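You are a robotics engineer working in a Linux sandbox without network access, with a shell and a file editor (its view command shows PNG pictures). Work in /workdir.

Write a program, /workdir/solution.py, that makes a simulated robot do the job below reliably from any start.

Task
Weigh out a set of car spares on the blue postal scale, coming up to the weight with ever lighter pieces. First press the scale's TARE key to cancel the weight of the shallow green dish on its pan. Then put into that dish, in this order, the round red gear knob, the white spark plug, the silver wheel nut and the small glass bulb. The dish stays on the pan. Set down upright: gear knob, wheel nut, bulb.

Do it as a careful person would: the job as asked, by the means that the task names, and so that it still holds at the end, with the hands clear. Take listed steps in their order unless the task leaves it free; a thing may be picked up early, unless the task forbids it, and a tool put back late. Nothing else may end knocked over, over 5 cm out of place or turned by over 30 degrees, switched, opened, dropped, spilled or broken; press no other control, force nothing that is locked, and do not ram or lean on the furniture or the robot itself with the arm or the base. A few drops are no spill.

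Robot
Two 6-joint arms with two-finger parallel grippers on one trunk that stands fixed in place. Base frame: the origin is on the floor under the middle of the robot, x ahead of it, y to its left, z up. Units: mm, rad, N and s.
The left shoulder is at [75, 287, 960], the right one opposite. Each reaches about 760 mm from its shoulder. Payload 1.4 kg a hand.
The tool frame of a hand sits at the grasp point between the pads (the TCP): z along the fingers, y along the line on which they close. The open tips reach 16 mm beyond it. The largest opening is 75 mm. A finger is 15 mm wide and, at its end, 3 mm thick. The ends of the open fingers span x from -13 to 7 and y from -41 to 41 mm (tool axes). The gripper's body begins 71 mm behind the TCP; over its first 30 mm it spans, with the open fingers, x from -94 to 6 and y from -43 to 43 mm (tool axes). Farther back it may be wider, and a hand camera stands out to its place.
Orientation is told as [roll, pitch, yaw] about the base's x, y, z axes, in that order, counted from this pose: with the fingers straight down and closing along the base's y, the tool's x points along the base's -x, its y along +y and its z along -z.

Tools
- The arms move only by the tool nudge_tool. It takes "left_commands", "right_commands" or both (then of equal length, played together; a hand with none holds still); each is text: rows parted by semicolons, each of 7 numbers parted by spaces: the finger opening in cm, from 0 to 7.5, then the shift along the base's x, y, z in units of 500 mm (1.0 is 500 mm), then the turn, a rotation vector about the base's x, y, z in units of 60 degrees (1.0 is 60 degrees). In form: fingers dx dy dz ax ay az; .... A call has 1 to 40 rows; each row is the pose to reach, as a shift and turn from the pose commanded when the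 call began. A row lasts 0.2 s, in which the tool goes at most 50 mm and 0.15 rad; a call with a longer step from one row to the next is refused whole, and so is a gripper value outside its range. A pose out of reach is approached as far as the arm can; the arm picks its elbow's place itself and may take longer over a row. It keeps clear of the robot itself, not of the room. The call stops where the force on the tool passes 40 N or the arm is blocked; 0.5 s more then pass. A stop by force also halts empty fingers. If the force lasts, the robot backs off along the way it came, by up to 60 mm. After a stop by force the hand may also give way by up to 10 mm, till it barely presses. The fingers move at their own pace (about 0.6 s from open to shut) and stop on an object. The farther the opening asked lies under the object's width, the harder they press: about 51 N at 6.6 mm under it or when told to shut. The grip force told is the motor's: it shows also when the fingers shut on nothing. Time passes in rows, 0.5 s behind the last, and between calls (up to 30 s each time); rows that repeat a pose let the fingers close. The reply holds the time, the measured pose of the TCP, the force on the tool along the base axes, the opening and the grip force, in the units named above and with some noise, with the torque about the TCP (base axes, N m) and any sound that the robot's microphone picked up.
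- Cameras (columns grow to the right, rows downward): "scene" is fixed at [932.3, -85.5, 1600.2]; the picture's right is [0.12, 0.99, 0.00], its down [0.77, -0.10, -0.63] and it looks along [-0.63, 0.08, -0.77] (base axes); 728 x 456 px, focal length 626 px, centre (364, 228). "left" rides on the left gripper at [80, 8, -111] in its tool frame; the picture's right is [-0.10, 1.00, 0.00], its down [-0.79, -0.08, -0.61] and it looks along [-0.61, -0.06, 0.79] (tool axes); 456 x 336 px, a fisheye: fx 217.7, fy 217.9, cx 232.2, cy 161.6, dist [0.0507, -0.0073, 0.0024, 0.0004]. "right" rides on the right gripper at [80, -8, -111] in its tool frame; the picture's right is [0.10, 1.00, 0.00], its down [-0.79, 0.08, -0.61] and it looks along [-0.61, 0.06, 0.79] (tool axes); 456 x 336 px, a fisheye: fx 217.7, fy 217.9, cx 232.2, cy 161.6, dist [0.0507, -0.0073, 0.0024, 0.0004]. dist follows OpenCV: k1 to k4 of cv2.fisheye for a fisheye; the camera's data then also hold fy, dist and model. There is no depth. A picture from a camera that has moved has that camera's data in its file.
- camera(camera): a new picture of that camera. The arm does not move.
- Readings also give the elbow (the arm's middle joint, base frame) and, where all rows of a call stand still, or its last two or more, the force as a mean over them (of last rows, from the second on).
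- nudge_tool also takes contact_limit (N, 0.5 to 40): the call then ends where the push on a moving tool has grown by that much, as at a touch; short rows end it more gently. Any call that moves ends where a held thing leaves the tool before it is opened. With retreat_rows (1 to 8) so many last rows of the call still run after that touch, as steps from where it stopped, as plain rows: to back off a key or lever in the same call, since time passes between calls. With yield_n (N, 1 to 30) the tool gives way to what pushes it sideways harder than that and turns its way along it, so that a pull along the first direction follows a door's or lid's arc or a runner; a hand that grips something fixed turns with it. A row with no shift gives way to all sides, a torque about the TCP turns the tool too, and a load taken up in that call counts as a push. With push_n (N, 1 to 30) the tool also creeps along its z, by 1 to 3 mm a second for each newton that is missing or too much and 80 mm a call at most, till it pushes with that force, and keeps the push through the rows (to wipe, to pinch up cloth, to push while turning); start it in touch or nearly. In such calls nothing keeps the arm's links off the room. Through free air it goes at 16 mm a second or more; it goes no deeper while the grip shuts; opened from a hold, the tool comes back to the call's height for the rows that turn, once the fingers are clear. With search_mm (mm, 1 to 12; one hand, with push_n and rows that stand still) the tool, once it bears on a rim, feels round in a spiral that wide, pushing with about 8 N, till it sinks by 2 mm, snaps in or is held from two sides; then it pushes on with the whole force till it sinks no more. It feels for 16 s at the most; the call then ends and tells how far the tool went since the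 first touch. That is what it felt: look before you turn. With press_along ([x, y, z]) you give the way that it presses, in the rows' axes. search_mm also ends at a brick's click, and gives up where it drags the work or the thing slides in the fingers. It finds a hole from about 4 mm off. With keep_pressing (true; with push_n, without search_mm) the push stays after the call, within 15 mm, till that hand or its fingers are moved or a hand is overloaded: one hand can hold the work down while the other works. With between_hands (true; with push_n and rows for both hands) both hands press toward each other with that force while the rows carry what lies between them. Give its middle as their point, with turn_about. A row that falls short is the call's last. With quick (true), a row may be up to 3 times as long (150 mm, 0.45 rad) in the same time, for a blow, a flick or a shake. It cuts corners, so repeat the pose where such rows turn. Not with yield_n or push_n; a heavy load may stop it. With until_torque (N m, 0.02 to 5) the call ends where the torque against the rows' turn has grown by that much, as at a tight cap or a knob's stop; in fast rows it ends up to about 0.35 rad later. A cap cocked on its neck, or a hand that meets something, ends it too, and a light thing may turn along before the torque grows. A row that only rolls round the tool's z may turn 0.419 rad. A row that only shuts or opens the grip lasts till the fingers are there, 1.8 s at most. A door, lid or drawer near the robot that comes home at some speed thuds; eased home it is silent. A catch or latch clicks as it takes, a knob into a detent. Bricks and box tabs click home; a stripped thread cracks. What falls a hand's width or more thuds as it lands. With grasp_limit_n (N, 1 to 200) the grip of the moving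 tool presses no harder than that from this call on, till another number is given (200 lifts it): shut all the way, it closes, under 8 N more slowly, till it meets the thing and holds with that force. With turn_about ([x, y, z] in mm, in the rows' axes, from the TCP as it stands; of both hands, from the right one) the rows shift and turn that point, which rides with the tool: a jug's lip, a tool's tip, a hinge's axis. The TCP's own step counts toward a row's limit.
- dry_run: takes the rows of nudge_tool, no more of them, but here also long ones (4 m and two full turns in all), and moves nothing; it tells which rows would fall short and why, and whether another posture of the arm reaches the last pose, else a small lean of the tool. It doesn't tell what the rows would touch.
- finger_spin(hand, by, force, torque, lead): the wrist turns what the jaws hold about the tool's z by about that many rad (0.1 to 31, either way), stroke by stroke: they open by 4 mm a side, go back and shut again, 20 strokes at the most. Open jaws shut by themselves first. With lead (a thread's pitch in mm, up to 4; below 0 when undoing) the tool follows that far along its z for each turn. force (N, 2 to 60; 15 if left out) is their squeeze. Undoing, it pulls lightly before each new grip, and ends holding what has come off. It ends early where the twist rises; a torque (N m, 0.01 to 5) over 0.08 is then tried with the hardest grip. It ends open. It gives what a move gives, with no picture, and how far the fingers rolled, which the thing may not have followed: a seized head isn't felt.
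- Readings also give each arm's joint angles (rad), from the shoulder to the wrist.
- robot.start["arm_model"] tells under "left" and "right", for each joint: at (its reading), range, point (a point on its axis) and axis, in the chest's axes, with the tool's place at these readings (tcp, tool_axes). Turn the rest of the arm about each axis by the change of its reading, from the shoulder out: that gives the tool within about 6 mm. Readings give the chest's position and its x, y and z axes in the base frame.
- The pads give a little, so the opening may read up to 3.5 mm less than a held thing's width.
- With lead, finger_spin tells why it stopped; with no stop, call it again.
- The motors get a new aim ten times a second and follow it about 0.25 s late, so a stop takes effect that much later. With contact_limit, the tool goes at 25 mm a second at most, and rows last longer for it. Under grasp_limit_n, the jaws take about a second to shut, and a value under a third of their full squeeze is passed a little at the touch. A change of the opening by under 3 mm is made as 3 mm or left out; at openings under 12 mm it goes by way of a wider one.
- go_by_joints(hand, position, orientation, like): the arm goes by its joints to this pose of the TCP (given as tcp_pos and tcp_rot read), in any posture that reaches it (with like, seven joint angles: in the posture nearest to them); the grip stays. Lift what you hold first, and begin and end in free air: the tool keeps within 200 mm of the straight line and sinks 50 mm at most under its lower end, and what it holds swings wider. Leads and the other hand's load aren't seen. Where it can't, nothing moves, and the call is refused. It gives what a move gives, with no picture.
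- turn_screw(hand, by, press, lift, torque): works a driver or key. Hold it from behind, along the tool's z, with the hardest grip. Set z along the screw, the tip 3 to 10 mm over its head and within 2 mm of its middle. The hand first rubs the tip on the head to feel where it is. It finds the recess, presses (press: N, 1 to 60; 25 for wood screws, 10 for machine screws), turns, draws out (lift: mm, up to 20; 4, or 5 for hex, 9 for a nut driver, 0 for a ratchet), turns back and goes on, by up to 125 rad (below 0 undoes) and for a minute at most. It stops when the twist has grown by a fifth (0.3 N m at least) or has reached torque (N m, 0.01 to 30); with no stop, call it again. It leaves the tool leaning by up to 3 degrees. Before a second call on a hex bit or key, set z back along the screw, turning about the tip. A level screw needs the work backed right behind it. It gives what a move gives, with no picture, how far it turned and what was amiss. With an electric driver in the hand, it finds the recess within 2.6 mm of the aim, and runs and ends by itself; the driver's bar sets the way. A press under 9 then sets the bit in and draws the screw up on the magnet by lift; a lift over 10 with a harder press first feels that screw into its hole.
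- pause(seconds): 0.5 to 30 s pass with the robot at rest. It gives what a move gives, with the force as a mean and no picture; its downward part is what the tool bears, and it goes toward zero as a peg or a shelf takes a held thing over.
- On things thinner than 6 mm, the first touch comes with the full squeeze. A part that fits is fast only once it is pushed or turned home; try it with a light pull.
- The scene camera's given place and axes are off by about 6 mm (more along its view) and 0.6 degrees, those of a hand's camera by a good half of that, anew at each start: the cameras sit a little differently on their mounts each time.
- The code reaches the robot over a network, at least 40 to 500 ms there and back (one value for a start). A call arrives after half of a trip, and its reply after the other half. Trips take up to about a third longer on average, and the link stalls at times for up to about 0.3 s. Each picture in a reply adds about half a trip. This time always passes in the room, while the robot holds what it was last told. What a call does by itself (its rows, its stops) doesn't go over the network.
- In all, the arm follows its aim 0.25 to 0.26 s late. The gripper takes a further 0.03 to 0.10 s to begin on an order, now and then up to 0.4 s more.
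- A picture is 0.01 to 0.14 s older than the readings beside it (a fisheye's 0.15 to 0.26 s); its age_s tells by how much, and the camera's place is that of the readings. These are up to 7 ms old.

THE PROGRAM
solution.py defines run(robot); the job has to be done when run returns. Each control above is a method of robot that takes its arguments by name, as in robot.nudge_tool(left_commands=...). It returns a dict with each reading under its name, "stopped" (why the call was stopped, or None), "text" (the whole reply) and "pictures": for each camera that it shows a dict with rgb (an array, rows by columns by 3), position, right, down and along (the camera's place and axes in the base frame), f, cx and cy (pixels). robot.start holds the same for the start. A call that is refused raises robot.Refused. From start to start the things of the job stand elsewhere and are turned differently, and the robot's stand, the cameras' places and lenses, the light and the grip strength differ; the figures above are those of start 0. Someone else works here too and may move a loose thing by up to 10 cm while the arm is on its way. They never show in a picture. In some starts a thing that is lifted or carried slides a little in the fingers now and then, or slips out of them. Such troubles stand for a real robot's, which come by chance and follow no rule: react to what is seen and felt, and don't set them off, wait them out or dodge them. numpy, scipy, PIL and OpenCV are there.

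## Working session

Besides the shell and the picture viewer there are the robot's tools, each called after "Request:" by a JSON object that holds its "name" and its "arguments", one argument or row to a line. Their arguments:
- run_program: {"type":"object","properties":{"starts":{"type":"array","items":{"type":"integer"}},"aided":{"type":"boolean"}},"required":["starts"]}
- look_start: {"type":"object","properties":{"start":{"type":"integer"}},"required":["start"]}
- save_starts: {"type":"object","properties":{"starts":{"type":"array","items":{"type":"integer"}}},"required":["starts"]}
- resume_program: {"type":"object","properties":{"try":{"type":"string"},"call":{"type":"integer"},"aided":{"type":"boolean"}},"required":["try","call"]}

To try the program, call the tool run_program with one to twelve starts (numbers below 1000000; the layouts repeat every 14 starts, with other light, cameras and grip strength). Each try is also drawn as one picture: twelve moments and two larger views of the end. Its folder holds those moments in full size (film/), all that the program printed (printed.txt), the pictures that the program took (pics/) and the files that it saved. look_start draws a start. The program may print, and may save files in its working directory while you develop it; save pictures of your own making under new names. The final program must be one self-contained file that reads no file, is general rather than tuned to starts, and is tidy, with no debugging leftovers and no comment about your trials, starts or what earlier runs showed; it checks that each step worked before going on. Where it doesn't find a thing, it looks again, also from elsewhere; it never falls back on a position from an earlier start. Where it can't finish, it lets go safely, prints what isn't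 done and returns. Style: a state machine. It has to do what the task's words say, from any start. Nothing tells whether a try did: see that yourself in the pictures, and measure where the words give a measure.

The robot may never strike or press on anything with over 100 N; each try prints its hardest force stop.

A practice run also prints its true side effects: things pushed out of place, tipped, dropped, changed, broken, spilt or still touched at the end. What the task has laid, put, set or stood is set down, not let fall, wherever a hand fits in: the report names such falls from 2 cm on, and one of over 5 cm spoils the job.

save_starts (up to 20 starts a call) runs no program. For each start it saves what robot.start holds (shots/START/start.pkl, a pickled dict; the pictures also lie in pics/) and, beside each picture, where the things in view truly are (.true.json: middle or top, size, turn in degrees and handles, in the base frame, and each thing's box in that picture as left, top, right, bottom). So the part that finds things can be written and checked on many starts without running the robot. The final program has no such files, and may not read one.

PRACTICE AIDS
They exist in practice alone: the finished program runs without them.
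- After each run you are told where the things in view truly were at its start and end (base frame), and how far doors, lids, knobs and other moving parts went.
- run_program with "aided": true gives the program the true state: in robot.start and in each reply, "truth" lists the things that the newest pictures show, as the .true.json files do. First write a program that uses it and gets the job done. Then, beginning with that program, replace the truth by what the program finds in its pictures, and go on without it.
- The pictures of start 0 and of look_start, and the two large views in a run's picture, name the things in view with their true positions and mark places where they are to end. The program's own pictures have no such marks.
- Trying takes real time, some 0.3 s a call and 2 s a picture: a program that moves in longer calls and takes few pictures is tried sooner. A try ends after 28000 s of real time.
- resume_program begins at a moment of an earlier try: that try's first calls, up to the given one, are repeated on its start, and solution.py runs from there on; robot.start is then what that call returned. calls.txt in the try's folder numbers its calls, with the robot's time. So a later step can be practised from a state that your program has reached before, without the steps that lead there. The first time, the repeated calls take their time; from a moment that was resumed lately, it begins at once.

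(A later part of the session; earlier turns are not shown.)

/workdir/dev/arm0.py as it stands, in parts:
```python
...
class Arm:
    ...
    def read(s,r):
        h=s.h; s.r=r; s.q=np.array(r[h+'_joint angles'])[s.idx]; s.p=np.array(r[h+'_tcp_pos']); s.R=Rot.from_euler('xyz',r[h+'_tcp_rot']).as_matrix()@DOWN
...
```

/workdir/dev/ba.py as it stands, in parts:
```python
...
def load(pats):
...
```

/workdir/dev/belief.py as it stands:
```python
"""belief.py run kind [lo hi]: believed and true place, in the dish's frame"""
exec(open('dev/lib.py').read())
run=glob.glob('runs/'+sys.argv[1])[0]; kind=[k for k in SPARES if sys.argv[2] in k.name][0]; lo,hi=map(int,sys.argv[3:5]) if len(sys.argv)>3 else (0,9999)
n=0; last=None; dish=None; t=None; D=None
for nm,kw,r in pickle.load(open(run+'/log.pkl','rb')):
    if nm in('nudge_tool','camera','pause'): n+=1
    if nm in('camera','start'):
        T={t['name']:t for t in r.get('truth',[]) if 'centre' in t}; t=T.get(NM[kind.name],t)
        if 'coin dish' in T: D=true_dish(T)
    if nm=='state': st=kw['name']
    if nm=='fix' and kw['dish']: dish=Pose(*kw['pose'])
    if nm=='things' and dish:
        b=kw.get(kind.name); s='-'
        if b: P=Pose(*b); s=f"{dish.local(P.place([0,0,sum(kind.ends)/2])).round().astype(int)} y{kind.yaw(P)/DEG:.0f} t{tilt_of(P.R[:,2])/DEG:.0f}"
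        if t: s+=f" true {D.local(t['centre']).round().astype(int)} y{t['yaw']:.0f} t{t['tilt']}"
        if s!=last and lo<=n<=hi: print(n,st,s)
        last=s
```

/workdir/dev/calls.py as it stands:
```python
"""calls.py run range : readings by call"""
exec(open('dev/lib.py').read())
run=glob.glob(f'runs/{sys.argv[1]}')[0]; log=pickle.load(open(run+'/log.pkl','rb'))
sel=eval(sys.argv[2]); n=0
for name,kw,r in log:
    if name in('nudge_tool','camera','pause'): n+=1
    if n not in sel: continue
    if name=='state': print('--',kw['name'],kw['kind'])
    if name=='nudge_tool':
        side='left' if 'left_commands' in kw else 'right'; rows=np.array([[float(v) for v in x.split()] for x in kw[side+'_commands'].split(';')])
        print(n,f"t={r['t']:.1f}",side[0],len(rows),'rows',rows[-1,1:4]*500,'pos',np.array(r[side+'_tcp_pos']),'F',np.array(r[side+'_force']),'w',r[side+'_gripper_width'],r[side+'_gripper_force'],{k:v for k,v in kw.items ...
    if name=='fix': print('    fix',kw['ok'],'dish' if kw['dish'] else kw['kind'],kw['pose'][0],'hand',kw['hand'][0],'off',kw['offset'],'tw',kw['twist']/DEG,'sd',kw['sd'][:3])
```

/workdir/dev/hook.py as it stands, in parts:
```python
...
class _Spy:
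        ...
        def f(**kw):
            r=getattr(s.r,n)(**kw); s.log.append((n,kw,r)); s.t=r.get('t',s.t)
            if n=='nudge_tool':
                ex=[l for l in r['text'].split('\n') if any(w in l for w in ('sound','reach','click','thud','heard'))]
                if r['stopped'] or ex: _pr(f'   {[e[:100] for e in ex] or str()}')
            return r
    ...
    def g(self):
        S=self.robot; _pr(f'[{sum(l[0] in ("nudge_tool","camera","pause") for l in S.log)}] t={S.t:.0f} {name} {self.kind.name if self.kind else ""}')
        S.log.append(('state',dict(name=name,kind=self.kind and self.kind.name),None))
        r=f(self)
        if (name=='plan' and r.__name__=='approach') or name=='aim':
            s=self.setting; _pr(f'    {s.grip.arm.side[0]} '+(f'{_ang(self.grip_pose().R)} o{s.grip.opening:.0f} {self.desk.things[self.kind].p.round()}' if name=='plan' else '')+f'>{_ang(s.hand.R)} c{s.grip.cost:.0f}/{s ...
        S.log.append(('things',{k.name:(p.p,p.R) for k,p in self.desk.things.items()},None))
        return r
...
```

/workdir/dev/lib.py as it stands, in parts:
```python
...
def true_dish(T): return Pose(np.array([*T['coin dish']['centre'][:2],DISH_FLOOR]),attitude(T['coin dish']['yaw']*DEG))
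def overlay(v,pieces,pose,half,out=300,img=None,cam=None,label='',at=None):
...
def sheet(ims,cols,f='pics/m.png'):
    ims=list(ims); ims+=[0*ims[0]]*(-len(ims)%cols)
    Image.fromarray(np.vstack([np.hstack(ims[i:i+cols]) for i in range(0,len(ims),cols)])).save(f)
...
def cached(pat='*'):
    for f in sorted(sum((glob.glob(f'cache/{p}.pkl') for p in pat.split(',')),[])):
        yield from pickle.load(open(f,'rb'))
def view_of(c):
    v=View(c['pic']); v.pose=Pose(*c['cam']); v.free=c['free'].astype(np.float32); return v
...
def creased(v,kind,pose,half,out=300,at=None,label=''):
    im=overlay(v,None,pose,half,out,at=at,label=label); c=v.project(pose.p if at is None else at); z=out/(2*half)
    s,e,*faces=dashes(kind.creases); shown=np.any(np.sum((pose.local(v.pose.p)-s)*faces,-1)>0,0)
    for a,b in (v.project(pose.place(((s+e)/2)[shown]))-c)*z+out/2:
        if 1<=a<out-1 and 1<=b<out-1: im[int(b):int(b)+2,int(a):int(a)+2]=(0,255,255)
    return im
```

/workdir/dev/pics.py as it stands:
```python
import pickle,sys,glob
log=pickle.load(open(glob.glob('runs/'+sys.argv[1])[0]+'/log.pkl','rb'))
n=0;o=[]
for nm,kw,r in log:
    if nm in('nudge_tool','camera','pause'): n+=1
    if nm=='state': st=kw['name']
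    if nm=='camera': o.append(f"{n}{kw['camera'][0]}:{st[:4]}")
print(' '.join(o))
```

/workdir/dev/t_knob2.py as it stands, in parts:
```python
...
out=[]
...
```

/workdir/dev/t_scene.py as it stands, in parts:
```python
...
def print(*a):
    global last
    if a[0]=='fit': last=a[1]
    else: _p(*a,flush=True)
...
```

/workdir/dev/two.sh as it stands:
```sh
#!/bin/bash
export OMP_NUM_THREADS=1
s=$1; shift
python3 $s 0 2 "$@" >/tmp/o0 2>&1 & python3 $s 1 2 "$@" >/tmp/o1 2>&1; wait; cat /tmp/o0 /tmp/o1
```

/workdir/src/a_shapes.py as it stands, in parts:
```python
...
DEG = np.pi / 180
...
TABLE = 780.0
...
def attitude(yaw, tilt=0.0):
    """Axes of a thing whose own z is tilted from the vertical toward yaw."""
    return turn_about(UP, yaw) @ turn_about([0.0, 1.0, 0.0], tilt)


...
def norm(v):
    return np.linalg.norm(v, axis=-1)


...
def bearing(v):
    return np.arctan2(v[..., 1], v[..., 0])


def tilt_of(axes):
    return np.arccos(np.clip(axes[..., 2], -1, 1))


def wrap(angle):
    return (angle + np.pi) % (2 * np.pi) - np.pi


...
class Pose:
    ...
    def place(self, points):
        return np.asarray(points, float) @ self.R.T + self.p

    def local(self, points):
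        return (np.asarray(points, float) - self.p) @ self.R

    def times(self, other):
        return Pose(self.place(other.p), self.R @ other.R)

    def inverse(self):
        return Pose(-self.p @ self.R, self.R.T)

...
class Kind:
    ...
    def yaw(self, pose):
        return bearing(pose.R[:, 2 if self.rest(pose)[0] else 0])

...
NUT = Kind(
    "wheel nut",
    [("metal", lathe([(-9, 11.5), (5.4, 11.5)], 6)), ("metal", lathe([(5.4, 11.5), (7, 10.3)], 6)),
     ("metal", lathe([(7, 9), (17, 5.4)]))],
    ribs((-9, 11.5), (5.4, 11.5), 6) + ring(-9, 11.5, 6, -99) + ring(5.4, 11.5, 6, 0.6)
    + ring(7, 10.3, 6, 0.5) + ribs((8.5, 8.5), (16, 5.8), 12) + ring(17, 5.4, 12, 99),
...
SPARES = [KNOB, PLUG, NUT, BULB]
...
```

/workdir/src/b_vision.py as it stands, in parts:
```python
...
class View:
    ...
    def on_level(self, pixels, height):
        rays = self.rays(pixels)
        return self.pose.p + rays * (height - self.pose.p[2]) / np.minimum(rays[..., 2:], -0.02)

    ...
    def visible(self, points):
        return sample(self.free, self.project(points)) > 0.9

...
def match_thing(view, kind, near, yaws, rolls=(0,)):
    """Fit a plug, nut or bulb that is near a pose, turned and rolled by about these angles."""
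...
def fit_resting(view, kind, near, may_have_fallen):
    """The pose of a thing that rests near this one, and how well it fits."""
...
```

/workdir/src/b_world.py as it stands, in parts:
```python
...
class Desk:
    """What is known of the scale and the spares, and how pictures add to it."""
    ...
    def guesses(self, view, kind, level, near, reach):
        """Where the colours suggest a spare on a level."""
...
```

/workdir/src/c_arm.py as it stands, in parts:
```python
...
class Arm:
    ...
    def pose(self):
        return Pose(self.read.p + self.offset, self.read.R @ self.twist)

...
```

```bash
cd /workdir && python3 dev/calls.py '023*start134' 'range(157,177)' | cut -c1-170; H=280 python3 dev/show.py '023*start134' '[69,71,155,157,160,166,174,180,182]' 3 1.2
```

```text
    fix True wheel nut [391.5 242.4 789. ] hand [372.2 247.9 876.8] off [-0.6 -2.  -2.4] tw [ 0.8 -0.7 -4.6] sd [4.3 3.8 4.3]
-- descend wheel nut
158 t=583.5 l 3 rows [0. 0. 0.] pos [372.8 249.2 880. ] F [2.4 0.3 0.9] w 50.0 0.1  
159 t=585.9 l 9 rows [ 24.4  -6.2 -63.2] pos [398.4 241.5 821.8] F [-0.7  0.   2.2] w 50.0 0.0  
    fix True wheel nut [391.7 242.2 789. ] hand [396.7 241.9 819.2] off [-1.7  0.4 -2.6] tw [ 1.2 -0.9 -4.6] sd [4.2 3.6 2.6]
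161 t=587.3 l 2 rows [-0.1 -0.7 -9.3] pos [395.9 241.1 809.6] F [-3.4  0.7  0.5] w 50.0 0.2  
162 t=588.3 l 2 rows [0.2 2.7 5.2] pos [396.2 242.1 810.1] F [ 3.4 -0.2 -1.6] w 50.0 0.1  
163 t=590.0 l 6 rows [ -8.6   1.6 -17.8] pos [389.3 244.1 797.6] F [-3.5  0.1  1.8] w 50.0 0.0  
164 t=591.4 l 4 rows [-3.7  0.7 -6.9] pos [388.1 244.7 795.3] F [-1.5 -0.4  4.8] w 49.9 0.0  
165 t=592.4 l 2 rows [ 4.9 -1.6  6.9] pos [388.3 244.6 795.5] F [-1.4  0.2  2. ] w 50.0 0.1  
    fix True wheel nut [392.2 242.1 789. ] hand [380.  246.3 797.5] off [-8.3  1.7  2. ] tw [ 1.1 -0.4 -4.2] sd [3.6 3.5 0.7]
167 t=594.2 l 4 rows [21.4 -8.3 19.6] pos [407.6 239.8 809.5] F [ 0.2  0.5 -2.9] w 50.0 0.1  
168 t=595.2 l 2 rows [-9.2  2.7 -4. ] pos [403.8 239.6 808.8] F [ 2.9 -0.1 -1.1] w 50.0 0.2  
169 t=596.1 l 2 rows [-4.6  4.7 -9.5] pos [400.6 241.8 805.8] F [-2.2 -0.1  1.5] w 50.0 0.1  
170 t=597.3 l 3 rows [13.5 -5.9 14.3] pos [405.6 240.1 809.7] F [ 1.8  0.7 -2.2] w 50.0 0.0  
171 t=599.1 l 6 rows [-10.3   2.  -22.1] pos [400.6 240.7 795.5] F [-2.3  0.9  0. ] w 50.0 0.1  
172 t=600.5 l 4 rows [-3.6  0.7 -6.9] pos [400.5 240.3 795.1] F [-3.8  0.7  5.3] w 50.0 0.1  
173 t=601.5 l 2 rows [ 4.8 -0.8  9.3] pos [400.6 240.3 795.5] F [-1.3  0.2  0. ] w 50.0 0.1  
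    fix True wheel nut [392.3 242.1 789. ] hand [392.  243.5 798. ] off [-8.6  3.2  2.5] tw [ 1.  -0.5 -4.2] sd [3.6 3.5 0.7]
-- close wheel nut
175 t=606.1 l 3 rows [0. 0. 0.] pos [401.1 240.  795.6] F [-1.1  0.4 -1.5] w 0.0 11.1 {'grasp_limit_n': 15} 
-- recover wheel nut
176 t=609.1 l 12 rows [ 33.4  -6.6 103. ] pos [433.  234.4 892.1] F [ 1.   0.4 -1.9] w 0.0 10.7  
-- survey wheel nut
```

View /workdir/pics/m.png

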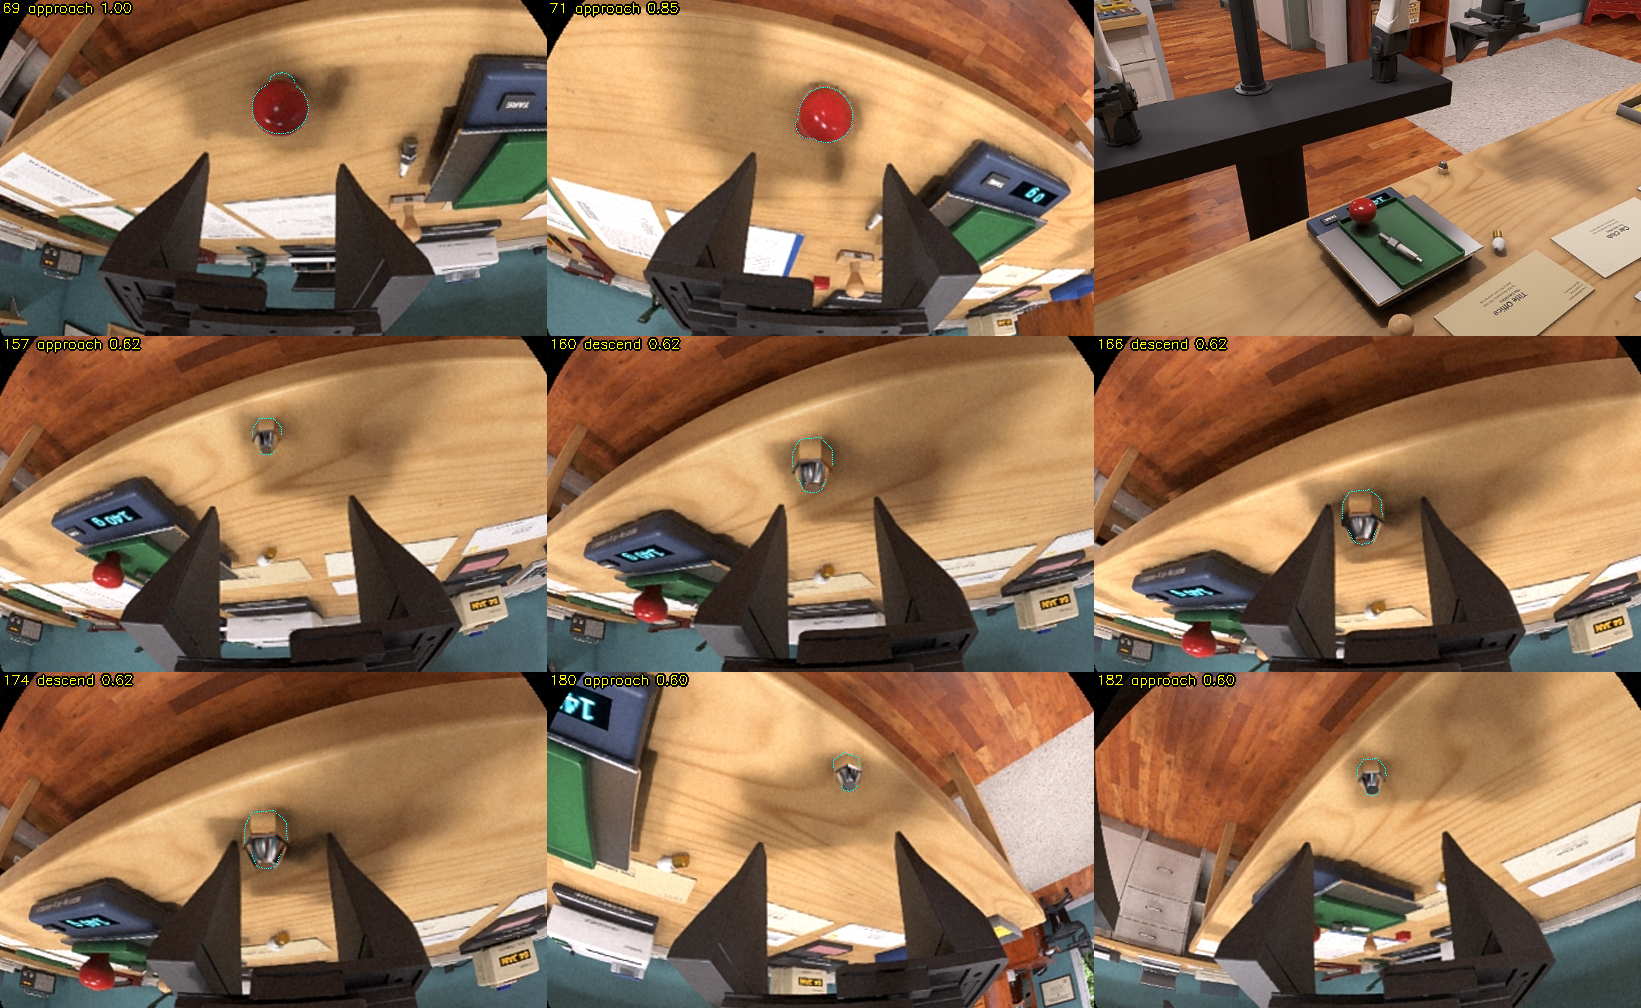

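```bash
cd /workdir && cat > dev/grips.py <<'E'
exec(open('dev/lib.py').read())
K={k.name:k for k in SPARES}; want=sys.argv[2]; rows=[]
for run in sorted(sum((glob.glob('runs/'+a) for a in sys.argv[1].split(',')),[])):
    if not os.path.exists(run+'/log.pkl'): continue
    log=pickle.load(open(run+'/log.pkl','rb')); st={}
    for i,(nm,kw,r) in enumerate(log):
        if nm=='fix': f=kw
        if nm=='state' and kw['name']=='close' and want in kw['kind']:
            H=Pose(*f['hand']); P=Pose(*f['pose']); h=H.inverse().times(P); hd=bearing(H.R[:,1])-np.pi/2; z=attitude(hd).T@H.R[:,2]
            u=(P.p-H.p)@attitude(hd); w=log[i+1][2][f['side']+'_gripper_width']; k=K[kw['kind']]
            rows.append((u[0],f"{run[5:]} l{np.arctan2(z[0],-z[2])/DEG:.0f} u{u.round(1)} held{h.p.round(1)} tw{(wrap((k.yaw(P)-hd-np.pi/6*(k is NUT))*(6 if k is NUT else 2))/(6 if k is NUT else 2))/DEG:.0f} t{tilt_of(P.R[:,2])/DEG:.0f} w{w}"))
for r in sorted(rows): print(r[1])
E
python3 dev/grips.py '016*,020*,023*' nut
```

```text
016_start12 l-23 u[-1.8 -1.2 -7.6] held[-1.3 -1.2  7.7] tw0 t0 w19.4
020_start26 l-23 u[-0.4  5.8 -8. ] held[-2.8  5.9  7.4] tw-3 t0 w19.5
023_start106 l15 u[-0.   0.4 -9.7] held[2.5 0.5 9.4] tw-3 t0 w19.7
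016_start1 l23 u[  0.4   0.5 -10.3] held[3.6 0.5 9.6] tw-1 t0 w19.5
023_start134 l23 u[ 0.6 -1.4 -9. ] held[ 2.9 -1.4  8.5] tw-1 t0 w0.0
016_start2 l22 u[ 1.2 -1.  -9.8] held[ 2.6 -0.9  9.6] tw-0 t0 w19.4
016_start8 l23 u[ 1.8 -0.1 -9.6] held[ 2.1 -0.1  9.5] tw1 t0 w19.5
020_start25 l30 u[ 2.   2.4 -9.8] held[3.1 2.4 9.5] tw-1 t0 w19.4
020_start34 l15 u[ 2.4 -1.6 -9.7] held[ 0.3 -1.6 10. ] tw-1 t0 w19.5
020_start31 l23 u[  2.7   1.5 -10.1] held[ 1.5  1.5 10.3] tw3 t0 w19.5
016_start14 l15 u[ 2.8  2.3 -9.8] held[-0.1  2.3 10.2] tw2 t0 w19.6
020_start27 l31 u[ 2.9  1.2 -9.5] held[2.3 1.1 9.7] tw0 t0 w19.4
020_start28 l23 u[  3.5  -0.4 -10. ] held[ 0.6 -0.3 10.6] tw2 t0 w19.5
023_start30 l30 u[ 3.6 -1.4 -9.5] held[ 1.6 -1.4 10. ] tw1 t0 w19.4
016_start7 l30 u[ 3.7 -0.2 -9.5] held[ 1.6 -0.2 10.1] tw-2 t0 w19.6
020_start30 l23 u[ 3.9  0.3 -9.6] held[ 0.   0.3 10.4] tw0 t0 w19.4
020_start29 l30 u[ 4.  -0.8 -9.3] held[ 1.2 -0.8 10. ] tw-1 t0 w19.5
016_start0 l23 u[ 4.  -2.2 -9.7] held[ 0.  -2.2 10.5] tw1 t0 w19.7
020_start32 l30 u[ 4.1 -3.2 -9.3] held[ 1.1 -3.2 10.1] tw-1 t0 w19.4
023_start136 l22 u[ 4.2 -0.3 -9.6] held[-0.3 -0.3 10.5] tw-3 t0 w19.5
023_start109 l30 u[ 4.7 -0.  -9.2] held[ 0.5 -0.1 10.3] tw0 t0 w19.2
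023_start139 l30 u[ 5.   1.6 -9.3] held[ 0.4  1.6 10.6] tw-0 t0 w19.5
020_start24 l23 u[ 5.  -2.1 -9.7] held[-0.9 -2.1 10.9] tw1 t0 w19.5
016_start4 l30 u[ 5.5  2.6 -9.7] held[ 0.1  2.7 11.1] tw-0 t0 w19.4
020_start23 l22 u[ 5.7  3.7 -9. ] held[-1.9  3.7 10.5] tw0 t0 w19.4
023_start134 l22 u[ 5.9  3.5 -9.3] held[-2.   3.6 10.9] tw-2 t0 w19.4
023_start111 l30 u[ 6.  -3.7 -9.4] held[-0.6 -3.6 11.1] tw0 t0 w19.6
020_start33 l30 u[ 6.3 -1.6 -8.9] held[-1.  -1.5 10.9] tw0 t0 w19.5
```

```bash
cd /workdir && grep -h -o "rest \[.*\]" runs/01[5-7]*/trace.txt runs/02*/trace.txt | tr -d '[]' | awk '{print $4}' | sort -n | tr '\n' ' '; echo; for d in runs/016* runs/02*; do awk -v d=$d '/set_down/{k=$0} /^rest/{gsub(/[][]/," "); if($4>5) print d,k,$0}' $d/trace.txt; done; python3 dev/calls.py '020*start30' 'range(25,42)' | cut -c1-170; python3 dev/belief.py '020*start30' knob 20 45;  python3 dev/pics.py '020*start30' | cut -c1-200
```

```text
-3. -2.4 -2.3 -1.4 -1.4 -1.4 -1.3 -1.2 -1.2 -1.1 -1.1 -1. -1. -0.9 -0.9 -0.9 -0.8 -0.7 -0.6 -0.5 -0.4 -0.3 -0.3 -0.2 -0.2 -0.1 -0.1 0.1 0.1 0.1 0.2 0.4 0.4 0.5 0.5 0.6 0.6 0.6 0.7 0.7 0.8 0.8 0.8 0.8 0.9 0.9 0.9 1. 1. 1. 1. 1. 1. 1. 1. 1.1 1.1 1.1 1.1 1.1 1.1 1.3 1.3 1.3 1.3 1.4 1.4 1.4 1.4 1.4 1.5 1.6 1.6 1.7 1.7 1.7 1.7 1.8 1.8 1.8 1.8 1.9 1.9 1.9 2. 2. 2. 2. 2. 2.1 2.2 2.2 2.2 2.3 2.4 2.4 2.5 2.5 2.6 2.7 2.7 2.7 2.8 2.9 2.9 2.9 3. 3. 3.1 3.2 3.2 3.2 3.3 3.5 3.5 3.5 3.6 3.6 3.6 3.8 4. 4.4 4.6 4.6 4.6 4.8 4.9 4.9 4.9 4.9 5. 5.4 5.7 6.5 7.4 7.4 7.7 8.2 8.3 8.7 8.9 9.1 14. 16. 18.8 19.6 21.2 
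runs/016_start0 [95] t=209 set_down wheel nut rest   4.4 -1.8  7.4 
runs/016_start14 [124] t=303 set_down bulb rest   2.9 -2.5  8.7 
runs/020_start27 [61] t=138 set_down spark plug rest  2.9 1.7 8.2 
runs/020_start30 [28] t=76 set_down gear knob rest   9.3  2.3 18.8 
runs/020_start31 [29] t=81 set_down gear knob rest  0.4 2.1 5.7 
runs/023_start136 [120] t=281 set_down bulb rest   2.  -1.3  8.9 
runs/023_start139 [178] t=379 set_down bulb rest  10.  -4.9 14.  
runs/023_start30 [115] t=296 set_down bulb rest   6.4 -3.6  5.4 
25 t=65.5 r 3 rows [0. 0. 0.] pos [ 546.8 -318.6  817.7] F [0.6 0.4 0.5] w 43.0 16.1 {'grasp_limit_n': 20} 
-- aim gear knob
-- carry gear knob
26 t=70.4 r 4 rows [ 5.5 -0.4 20.2] pos [ 550.7 -318.7  831.6] F [ 3.6 -0.6 -1.6] w 43.0 16.4  
27 t=71.7 r 2 rows [ 1.6 -0.1  6.1] pos [ 551.7 -318.   837.2] F [ 0.7  0.1 -3.4] w 41.0 6.6  
28 t=76.0 r 16 rows [ 77.9 301.5  51.8] pos [630.  -19.  900.7] F [-6.7 -3.9 -0.4] w 40.6 16.4  
-- set_down gear knob
    fix True dish [598.  -21.5 820. ] hand [640.4 -44.1 890.7] off [ 10.4 -25.1 -10. ] tw [ 2.6  3.3 -0.2] sd [1.9 0.8 0.9]
30 t=78.9 r 6 rows [ -3.2  13.5 -27. ] pos [630.4  -5.6 880.9] F [-7.8 -3.2 -1. ] w 40.6 16.6  
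    fix True dish [598.  -21.5 820. ] hand [640.9 -38.7 868.3] off [ 10.5 -33.1 -12.6] tw [ 2.9  3.4 -0. ] sd [1.6 0.7 0.7]
32 t=81.0 r 2 rows [-2.4  6.2 -7.4] pos [632.7   1.6 881.6] F [-7.9 -3.6 -0.1] w 40.6 16.6  
33 t=82.4 r 2 rows [-2.3  0.3  5.7] pos [634.    0.6 881.3] F [6.2 2.4 2.9] w 40.6 16.8  
34 t=84.2 r 4 rows [ -8.3  -0.9 -22.8] pos [633.7   0.9 880.3] F [-1.1 -1.5  2.4] w 40.6 15.8  
35 t=85.5 r 2 rows [-6.5 -0.1 -6.4] pos [632.9   1.8 880. ] F [-4.  -2.7  3.4] w 40.6 16.0  
36 t=87.7 r 6 rows [ -2.5  -1.3 -17.2] pos [633.3   1.9 878.9] F [-2.  -2.7  7.4] w 40.6 16.5  
37 t=89.5 r 4 rows [-1.1 -0.6 -6.9] pos [635.5   2.8 878.2] F [3.2 1.2 9.5] w 40.6 17.0  
38 t=90.8 r 2 rows [12.   0.8 34.3] pos [635.6   1.9 880.4] F [0.6 0.4 2.8] w 40.6 16.2  
39 t=92.6 r 3 rows [0. 0. 0.] pos [624.2  -4.2 863.3] F [-8.2 -3.7 -0.9] w 56.5 0.0  
40 t=95.1 r 8 rows [ 6.   3.  60.8] pos [627.   -2.2 905.6] F [9.5 4.8 2.1] w 56.5 0.0  
-- inspect gear knob
-- survey gear knob
24 descend [ -44 -303  -16] y-0 t0 true [ -40 -307  -16] y3 t0
25 close - true [ -40 -307  -16] y3 t0
40 set_down [53 -8 24] y30 t0 true [ 51 -14  24] y21 t0
41 inspect [60 -8 24] y0 t0 true [56 -7 24] y21 t0
1s:surv 4r:tare 6r:tare 9r:tare 15r:tare 17r:appr 20r:desc 24r:desc 29r:set_ 31r:set_ 41r:insp 43s:surv 45r:appr 48r:desc 53r:desc 58r:set_ 60r:set_ 69r:insp 71s:surv 73l:appr 75l:appr 78l:desc 84l:de
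```

```bash
cd /workdir && cat dev/mkset.py dev/t_nut.py dev/t_knob.py; ls cache | tr '\n' ' '
```

```text
"""cache hand pictures of runs, with estimates and truth"""
exec(open('dev/lib.py').read())
os.makedirs('cache',exist_ok=True)
for run in sorted(sum((glob.glob('runs/'+a) for a in sys.argv[1:]),[])):
    out=[]; dish=None
    for n,st,kind,a,v,T,fx in replay(run):
        if fx and fx[-1]['dish']: dish=fx[-1]['pose']
        out.append(dict(run=run[5:8]+'_'+run[14:],n=n,st=st,kind=kind,side=a.side,pic=a.robot.pic['pictures'][a.side],cam=(v.pose.p,v.pose.R),free=v.free>0,hand=(a.pose.p,a.pose.R),mount=(a.mount.p,a.mount.R),width=a.width,T=T,fx=fx,dish=dish,T0={t['name']:t for t in a.robot.start.get('truth',[]) if 'centre' in t}))
    pickle.dump(out,open(f'cache/{run[5:]}.pkl','wb'))
exec(open('dev/lib.py').read())
Y={'018_5':-150,'018_13':-13,'018_0':123,'017_13':-16,'018_2':-47}
k=0
for c in cached(sys.argv[1]):
    t=c['T'].get('wheel nut')
    if t and c['kind']=='wheel nut' and t['tilt'] in(0,90) and c['st'] in('approach','descend','inspect'):
        k+=1
        if k%int(sys.argv[2]): continue
        v=view_of(c); p=Pose(*c['dish']).place(true_dish(c['T0']).local(t['centre'])); y=Y.get(c['run'],0)
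        R=attitude(y*DEG,t['tilt']*DEG); p=p-4*R[:,2]; t0=time.time(); L=Pose(p,attitude(y*DEG,90*DEG))
        F=[match_thing(v,NUT,Pose(p,np.eye(3)),range(-24,25,12))]+[match_thing(v,NUT,L,ys,(0,30)) for ys in(range(-15, 16, 15), range(30, 331, 15))]
        print(c['run'],c['n'],c['st'][:3],t['tilt'],' | '.join('%.2f y%.0f r%.0f d%.0f'%(s,wrap(NUT.yaw(P)-y*DEG)/DEG,np.arctan2(P.R[2,1],-P.R[2,0])/DEG,norm(P.p-p)) for P,s in F),'%.1fs'%(time.time()-t0))
"""knob class in every picture (hand and scene) of aided runs"""
exec(open('dev/lib.py').read())
import collections
C=collections.Counter()
def one(v,t,lab):
    p=np.array(t['centre']); g=search_knob(v,TABLE if p[2]<820 else DISH_FLOOR,lambda q:norm(q-p)<60)
    if not g: C[lab[-1],t['tilt'],'none']+=1; return
    P,s=fit_knob(v,g[0].p); got=round(tilt_of(P.R[:,2])/DEG); C[lab[-1],t['tilt'],got]+=1
    if got!=t['tilt']: print(lab,t['tilt'],got,round(s,2))
if sys.argv[1]=='hand':
  for c in cached(sys.argv[2]):
    t=c['T'].get('gear knob')
    if t and c['kind']=='gear knob' and c['st'] in('approach','descend','inspect') and t['tilt'] in(0,68,103): one(view_of(c),t,(c['run'],c['n'],c['st']))
else:
  for run in sorted(glob.glob('runs/'+sys.argv[2])):
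    log=[l for l in pickle.load(open(run+'/log.pkl','rb')) if l[0] in('nudge_tool','camera','pause')]; seen=collections.Counter()
    for n,(nm,kw,r) in enumerate(log,1):
        if nm=='camera' and kw['camera']=='scene':
            t={t['name']:t for t in r['truth']}.get('gear knob')
            if t and t['tilt'] in(0,68,103) and t['centre'][2]<846:
                seen[tuple(t['centre'])]+=1
                if seen[tuple(t['centre'])] in(1,4): one(View(r['pictures']['scene']),t,(run,n,'scene'))
print(sorted(C.items(),key=str))
012_start1.pkl 012_start2.pkl 012_start3.pkl 013_start3.pkl 013_start5.pkl 014_start3.pkl 014_start5.pkl 015_start10.pkl 015_start11.pkl 015_start13.pkl 015_start14.pkl 015_start6.pkl 015_start7.pkl 015_start8.pkl 015_start9.pkl 016_start0.pkl 016_start1.pkl 016_start12.pkl 016_start14.pkl 016_start2.pkl 016_start4.pkl 016_start7.pkl 016_start8.pkl 017_start0.pkl 017_start1.pkl 017_start10.pkl 017_start13.pkl 017_start3.pkl 017_start5.pkl 017_start6.pkl 017_start9.pkl 018_start0.pkl 018_start11.pkl 018_start13.pkl 018_start2.pkl 018_start3.pkl 018_start5.pkl 018_start6.pkl 018_start7.pkl 
```

```bash
cd /workdir && export OMP_NUM_THREADS=1 && (python3 dev/mkset.py '020*' & python3 dev/mkset.py '023*'; wait) && cat > dev/t_nut2.py <<'E'
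exec(open('dev/lib.py').read())
Y={'018_5':-150,'018_13':-13,'018_0':123,'017_13':-16,'018_2':-47,'023_111':-39}
ims=[]
for c in cached('023_start111'):
    t=c['T'].get('wheel nut')
    if t and c['kind']=='wheel nut' and t['tilt']==90:
        v=view_of(c); p=Pose(*c['dish']).place(true_dish(c['T0']).local(t['centre'])); y=Y.get(c['run'],0)
        R=attitude(y*DEG,t['tilt']*DEG); p=p-4*R[:,2]; L=Pose(p,R)
        if not v.visible(p): continue
        P,s=match_thing(v,NUT,L,range(-15,16,15),(0,30)); Q,s2=fit_resting(v,NUT,L,True)
        D=Desk(); D.dish=Pose(*c['dish']); D.upset={NUT}
        print(c['n'],c['st'],'%.2f y%.0f d%s | %.2f y%.0f t%.0f'%(s,NUT.yaw(P)/DEG,(P.p-p).round(),s2,NUT.yaw(Q)/DEG,tilt_of(Q.R[:,2])/DEG),[(g.p-p).round().tolist() for g in D.guesses(v,NUT,TABLE,p,170 if c['st']=='seek' else 35)])
        h=30*218/norm(p-v.pose.p)
        ims+=[overlay(v,None,L,h,220,label=str(c['n'])),creased(v,NUT,P,h,220,at=p),overlay(v,None,L,h,220,img=v.maps['metal'])]
sheet(ims,6)
E
python3 dev/t_nut2.py
```

```text
112 approach 0.26 y-51 d[ -3. -23. -11.] | 0.26 y-51 t90 [[-19.0, -1.0, -1.0]]
114 approach 0.35 y-40 d[-10.  -0.   4.] | 0.35 y-40 t90 [[-1.0, -7.0, -1.0]]
118 approach 0.41 y-54 d[-7. 15. 13.] | 0.41 y-54 t90 [[-0.0, -0.0, -1.0]]
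121 descend 0.38 y-44 d[3. 1. 1.] | 0.38 y-44 t90 [[-1.0, 2.0, -1.0]]
128 descend 0.34 y-33 d[6. 1. 0.] | 0.34 y-33 t90 [[-3.0, 20.0, -1.0]]
133 seek 0.56 y-37 d[ 5.  4. -2.] | 0.56 y-37 t90 [[0.0, 4.0, -1.0]]
137 seek 0.63 y-44 d[  3.   1. -13.] | 0.63 y-44 t90 [[-9.0, 16.0, -1.0], [128.0, 108.0, -1.0]]
141 seek 0.36 y-32 d[ 12.  30. -37.] | 0.41 y-110 t90 [[72.0, 100.0, -1.0]]
149 seek 0.52 y-34 d[5. 5. 3.] | 0.52 y-34 t90 [[9.0, 1.0, -1.0]]
157 seek 0.54 y-46 d[ -0.   4. -10.] | 0.54 y-46 t90 [[-9.0, 18.0, -1.0], [125.0, 110.0, -1.0]]
161 seek 0.31 y-33 d[ 18.  38. -41.] | 0.41 y-110 t90 [[69.0, 101.0, -1.0], [-166.0, -7.0, -1.0]]
```

View /workdir/pics/m.png

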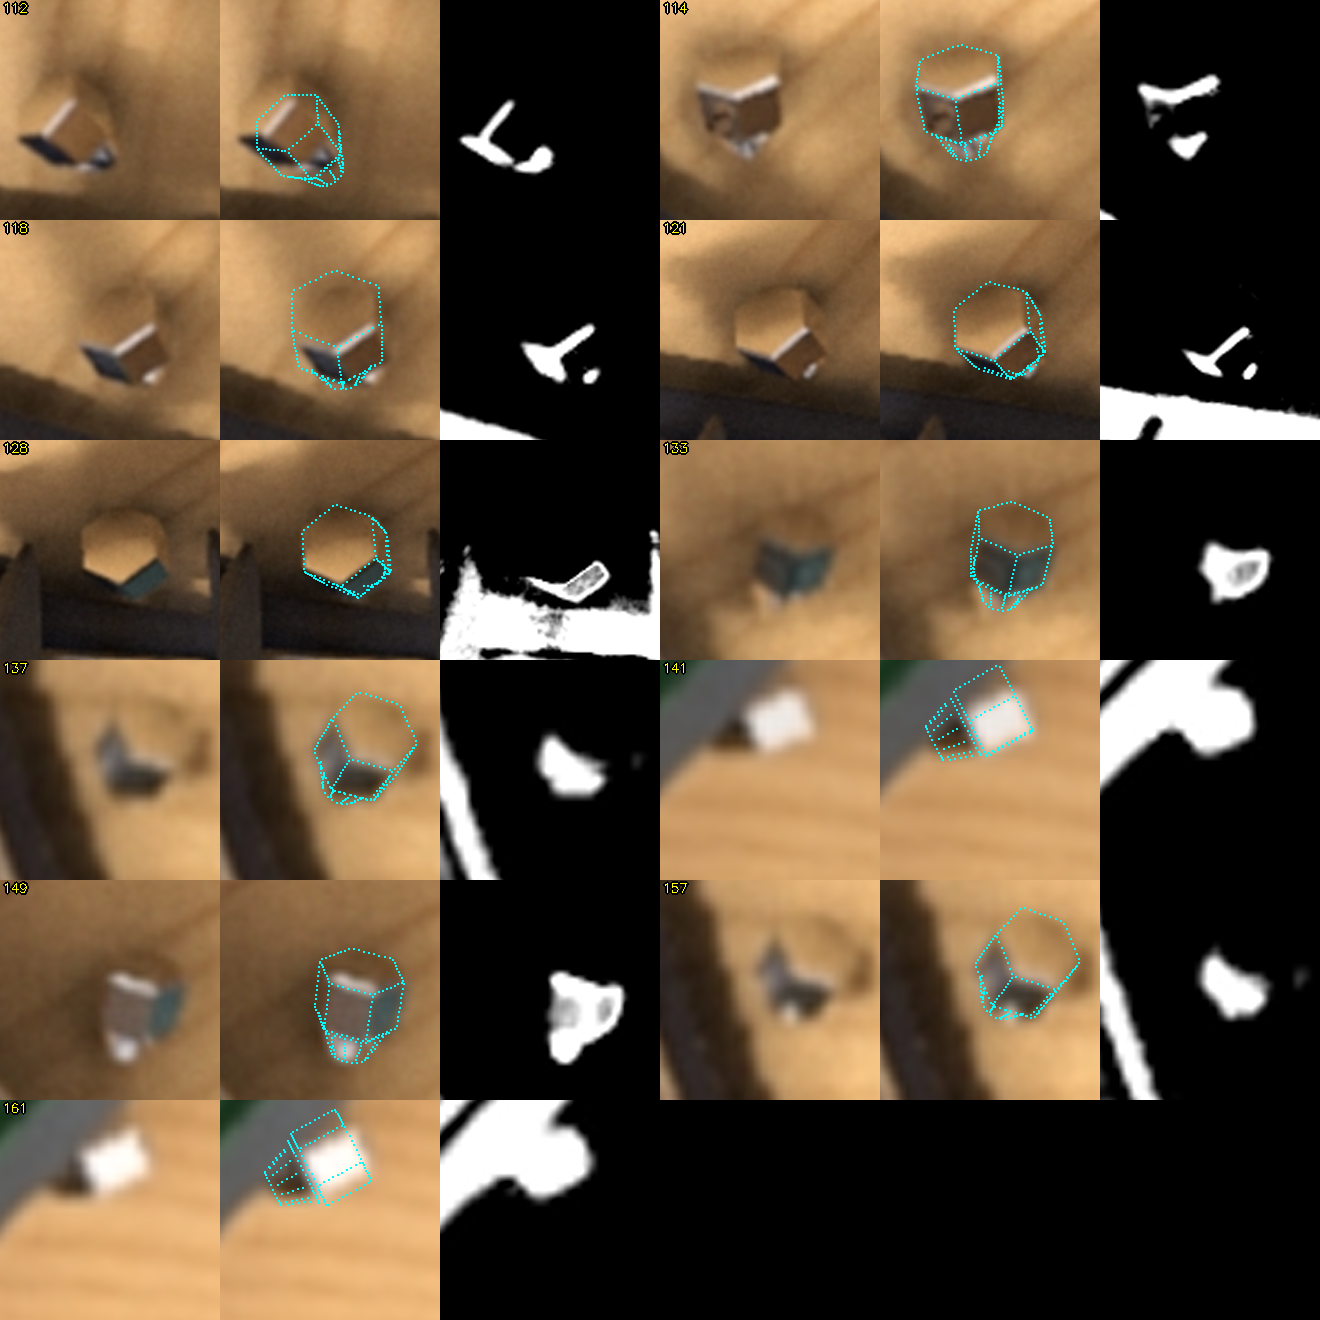

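```bash
cd /workdir && cat > dev/t_nut3.py <<'E'
exec(open('dev/lib.py').read())
Y={'018_5':-150,'018_13':-13,'018_0':123,'017_13':-16,'018_2':-47,'023_111':-39}
part,parts=map(int,sys.argv[1:3]); rng=np.random.default_rng(part); k=0; out=[]
for c in cached('023_start111,018*,017_start13'):
    t=c['T'].get('wheel nut')
    if t and c['kind']=='wheel nut' and t['tilt']==90 and c['st'] in('approach','descend','inspect') and c['run'] in Y:
        k+=1
        if k%parts!=part: continue
        v=view_of(c); p=Pose(*c['dish']).place(true_dish(c['T0']).local(t['centre'])); y=Y[c['run']]
        b=t['box']; p=v.on_level(np.array([b[0]+b[2],b[1]+b[3]])/2,p[2])
        R=attitude(y*DEG,90*DEG); p=p-4*R[:,2]
        Q,s=fit_resting(v,NUT,Pose(p,R),True); a=rng.uniform(0,6.3); q=p+[45*np.cos(a),45*np.sin(a),0]
        f=fit_resting(v,NUT,Pose(q,R),True)[1] if v.visible(q) else np.nan
        out.append(f"{c['run']}:{c['n']}{c['st'][0]} {s:.2f} y{wrap(NUT.yaw(Q)-y*DEG)/DEG:.0f} t{tilt_of(Q.R[:,2])/DEG:.0f} f{f:.2f}")
print(' | '.join(out))
E
time dev/two.sh dev/t_nut3.py
```

```text
Traceback (most recent call last):
  File "/workdir/dev/t_nut3.py", line 10, in <module>
    b=t['box']; p=v.on_level(np.array([b[0]+b[2],b[1]+b[3]])/2,p[2])
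      ~^^^^^^^
KeyError: 'box'
Traceback (most recent call last):
  File "/workdir/dev/t_nut3.py", line 10, in <module>
    b=t['box']; p=v.on_level(np.array([b[0]+b[2],b[1]+b[3]])/2,p[2])
      ~^^^^^^^
KeyError: 'box'
real	0m0.655s
user	0m0.860s
sys	0m0.342s
```

```bash
cd /workdir && python3 - <<'E'
exec(open('dev/lib.py').read())
c=next(cached('023_start111')); print(c['T0'])
E
```

```text
{'postal scale tare key': {'name': 'postal scale tare key', 'centre': [437.0, -99.0, 809.0], 'handles': [[437.0, -99.0, 811.0]], 'moves': 'slides', 'axis': [0.0, 0.0, -1.0], 'now': -0.0, 'shut_open': [0.0, 3.0]}, 'gear knob': {'name': 'gear knob', 'centre': [396.0, -328.0, 804.0], 'size': [44.0, 44.0, 48.0], 'yaw': 21.0, 'tilt': 0, 'foot_top_z': [780.0, 828.0]}, 'spark plug': {'name': 'spark plug', 'centre': [613.0, -364.0, 789.0], 'size': [15.0, 82.0, 18.0], 'yaw': 17.0, 'tilt': 0, 'foot_top_z': [780.0, 798.0]}, 'wheel nut': {'name': 'wheel nut', 'centre': [548.0, 99.0, 793.0], 'size': [23.0, 20.0, 26.0], 'yaw': -42.0, 'tilt': 0, 'foot_top_z': [780.0, 806.0]}, 'tail lamp bulb': {'name': 'tail lamp bulb', 'centre': [625.0, 228.0, 790.0], 'size': [18.0, 46.0, 21.0], 'yaw': -42.0, 'tilt': 0, 'foot_top_z': [780.0, 801.0]}, 'postal scale': {'name': 'postal scale', 'centre': [526.0, -47.0, 798.0], 'size': [200.0, 225.0, 36.0], 'yaw': -92.0, 'tilt': 0, 'foot_top_z': [780.0, 816.0]}, 'coin dish': {'name': 'coin dish', 'centre': [554.0, -49.0, 822.0], 'size': [170.0, 120.0, 12.0], 'yaw': -2.0, 'tilt': 0, 'foot_top_z': [816.0, 828.0]}, 'rubber stamp': {'name': 'rubber stamp', 'centre': [694.0, -165.0, 819.0], 'size': [62.0, 32.0, 78.0], 'yaw': -92.0, 'tilt': 0, 'foot_top_z': [780.0, 858.0], 'handles': [[694.0, -165.0, 841.0]]}}
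```

```bash
cd /workdir && sed -i "/b=t\['box'\]/d" dev/t_nut3.py && time dev/two.sh dev/t_nut3.py
```

```text
018_0:303a 0.43 y-3 t90 f0.31 | 018_0:309a 0.72 y2 t90 f0.21 | 018_0:315a 0.56 y-4 t90 f0.39 | 018_0:320d 0.43 y12 t90 f0.37 | 018_0:331a 0.46 y2 t90 f0.38 | 018_0:342d 0.69 y0 t90 f0.35 | 018_13:144a 0.42 y-6 t90 f0.23 | 018_13:154a 0.43 y-2 t90 f0.17 | 018_5:183a 0.60 y0 t90 f0.28 | 018_5:189a 0.56 y3 t90 f0.26 | 018_5:193a 0.60 y2 t90 f0.23 | 018_5:198d 0.68 y-180 t90 f0.38 | 018_5:203a 0.59 y0 t90 f0.30 | 018_5:207a 0.59 y0 t90 f0.19 | 018_5:213a 0.62 y3 t90 f0.18 | 018_5:217a 0.56 y-2 t90 f0.23 | 018_5:221a 0.60 y-2 t90 f0.22 | 018_5:225a 0.57 y-2 t90 f0.28 | 018_5:231a 0.60 y0 t90 f0.14 | 023_111:112a 0.26 y-12 t90 f0.21 | 023_111:118a 0.41 y-15 t90 f0.23 | 023_111:128d 0.34 y6 t90 f0.36
018_0:295i 0.66 y0 t90 f0.28 | 018_0:306d 0.43 y0 t90 f0.43 | 018_0:312a 0.46 y0 t90 f0.27 | 018_0:317a 0.50 y-3 t90 f0.34 | 018_0:324a 0.52 y-9 t90 f0.30 | 018_0:339a 0.66 y4 t90 f0.20 | 018_0:352a 0.36 y-20 t90 f0.36 | 018_13:149a 0.43 y-2 t90 f0.17 | 018_2:164a 0.43 y85 t90 f0.39 | 018_5:186d 0.64 y177 t90 f0.32 | 018_5:191a 0.60 y0 t90 f0.26 | 018_5:195a 0.60 y3 t90 f0.28 | 018_5:201a 0.59 y4 t90 f0.17 | 018_5:205a 0.57 y1 t90 f0.20 | 018_5:210d 0.63 y177 t90 f0.33 | 018_5:215a 0.60 y-2 t90 f0.36 | 018_5:219a 0.59 y-4 t90 f0.21 | 018_5:223a 0.58 y-2 t90 f0.24 | 018_5:228d 0.62 y175 t90 fnan | 018_5:233a 0.61 y0 t90 f0.14 | 023_111:114a 0.35 y-2 t90 f0.20 | 023_111:121d 0.38 y-4 t90 f0.21
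real	0m28.832s
user	0m55.627s
sys	0m0.538s
```

```bash
cd /workdir && cat > dev/t_nut4.py <<'E'
exec(open('dev/lib.py').read())
Y={'018_5':-150,'018_13':-13,'018_0':123,'017_13':-16,'018_2':-47,'023_111':-39}
ims=[]
for c in cached('018_start5,018_start2'):
    t=c['T'].get('wheel nut')
    if (c['run'],c['n']) in (('018_5',183),('018_5',186),('018_5',189),('018_2',164)):
        v=view_of(c); p=Pose(*c['dish']).place(true_dish(c['T0']).local(t['centre'])); h=30*218/norm(p-v.pose.p)
        ims+=[overlay(v,None,Pose(p,None),h,220,label=str(c['n']))]
        for y in (0,180):
            R=attitude((Y[c['run']]+y)*DEG,90*DEG); P,s=match_thing(v,NUT,Pose(p-4*R[:,2],R),range(-15,16,15),(0,30))
            ims+=[creased(v,NUT,P,h,220,at=p,label='%.2f'%s)]
sheet(ims,6)
E
python3 dev/t_nut4.py
```

```text
(no output)
```

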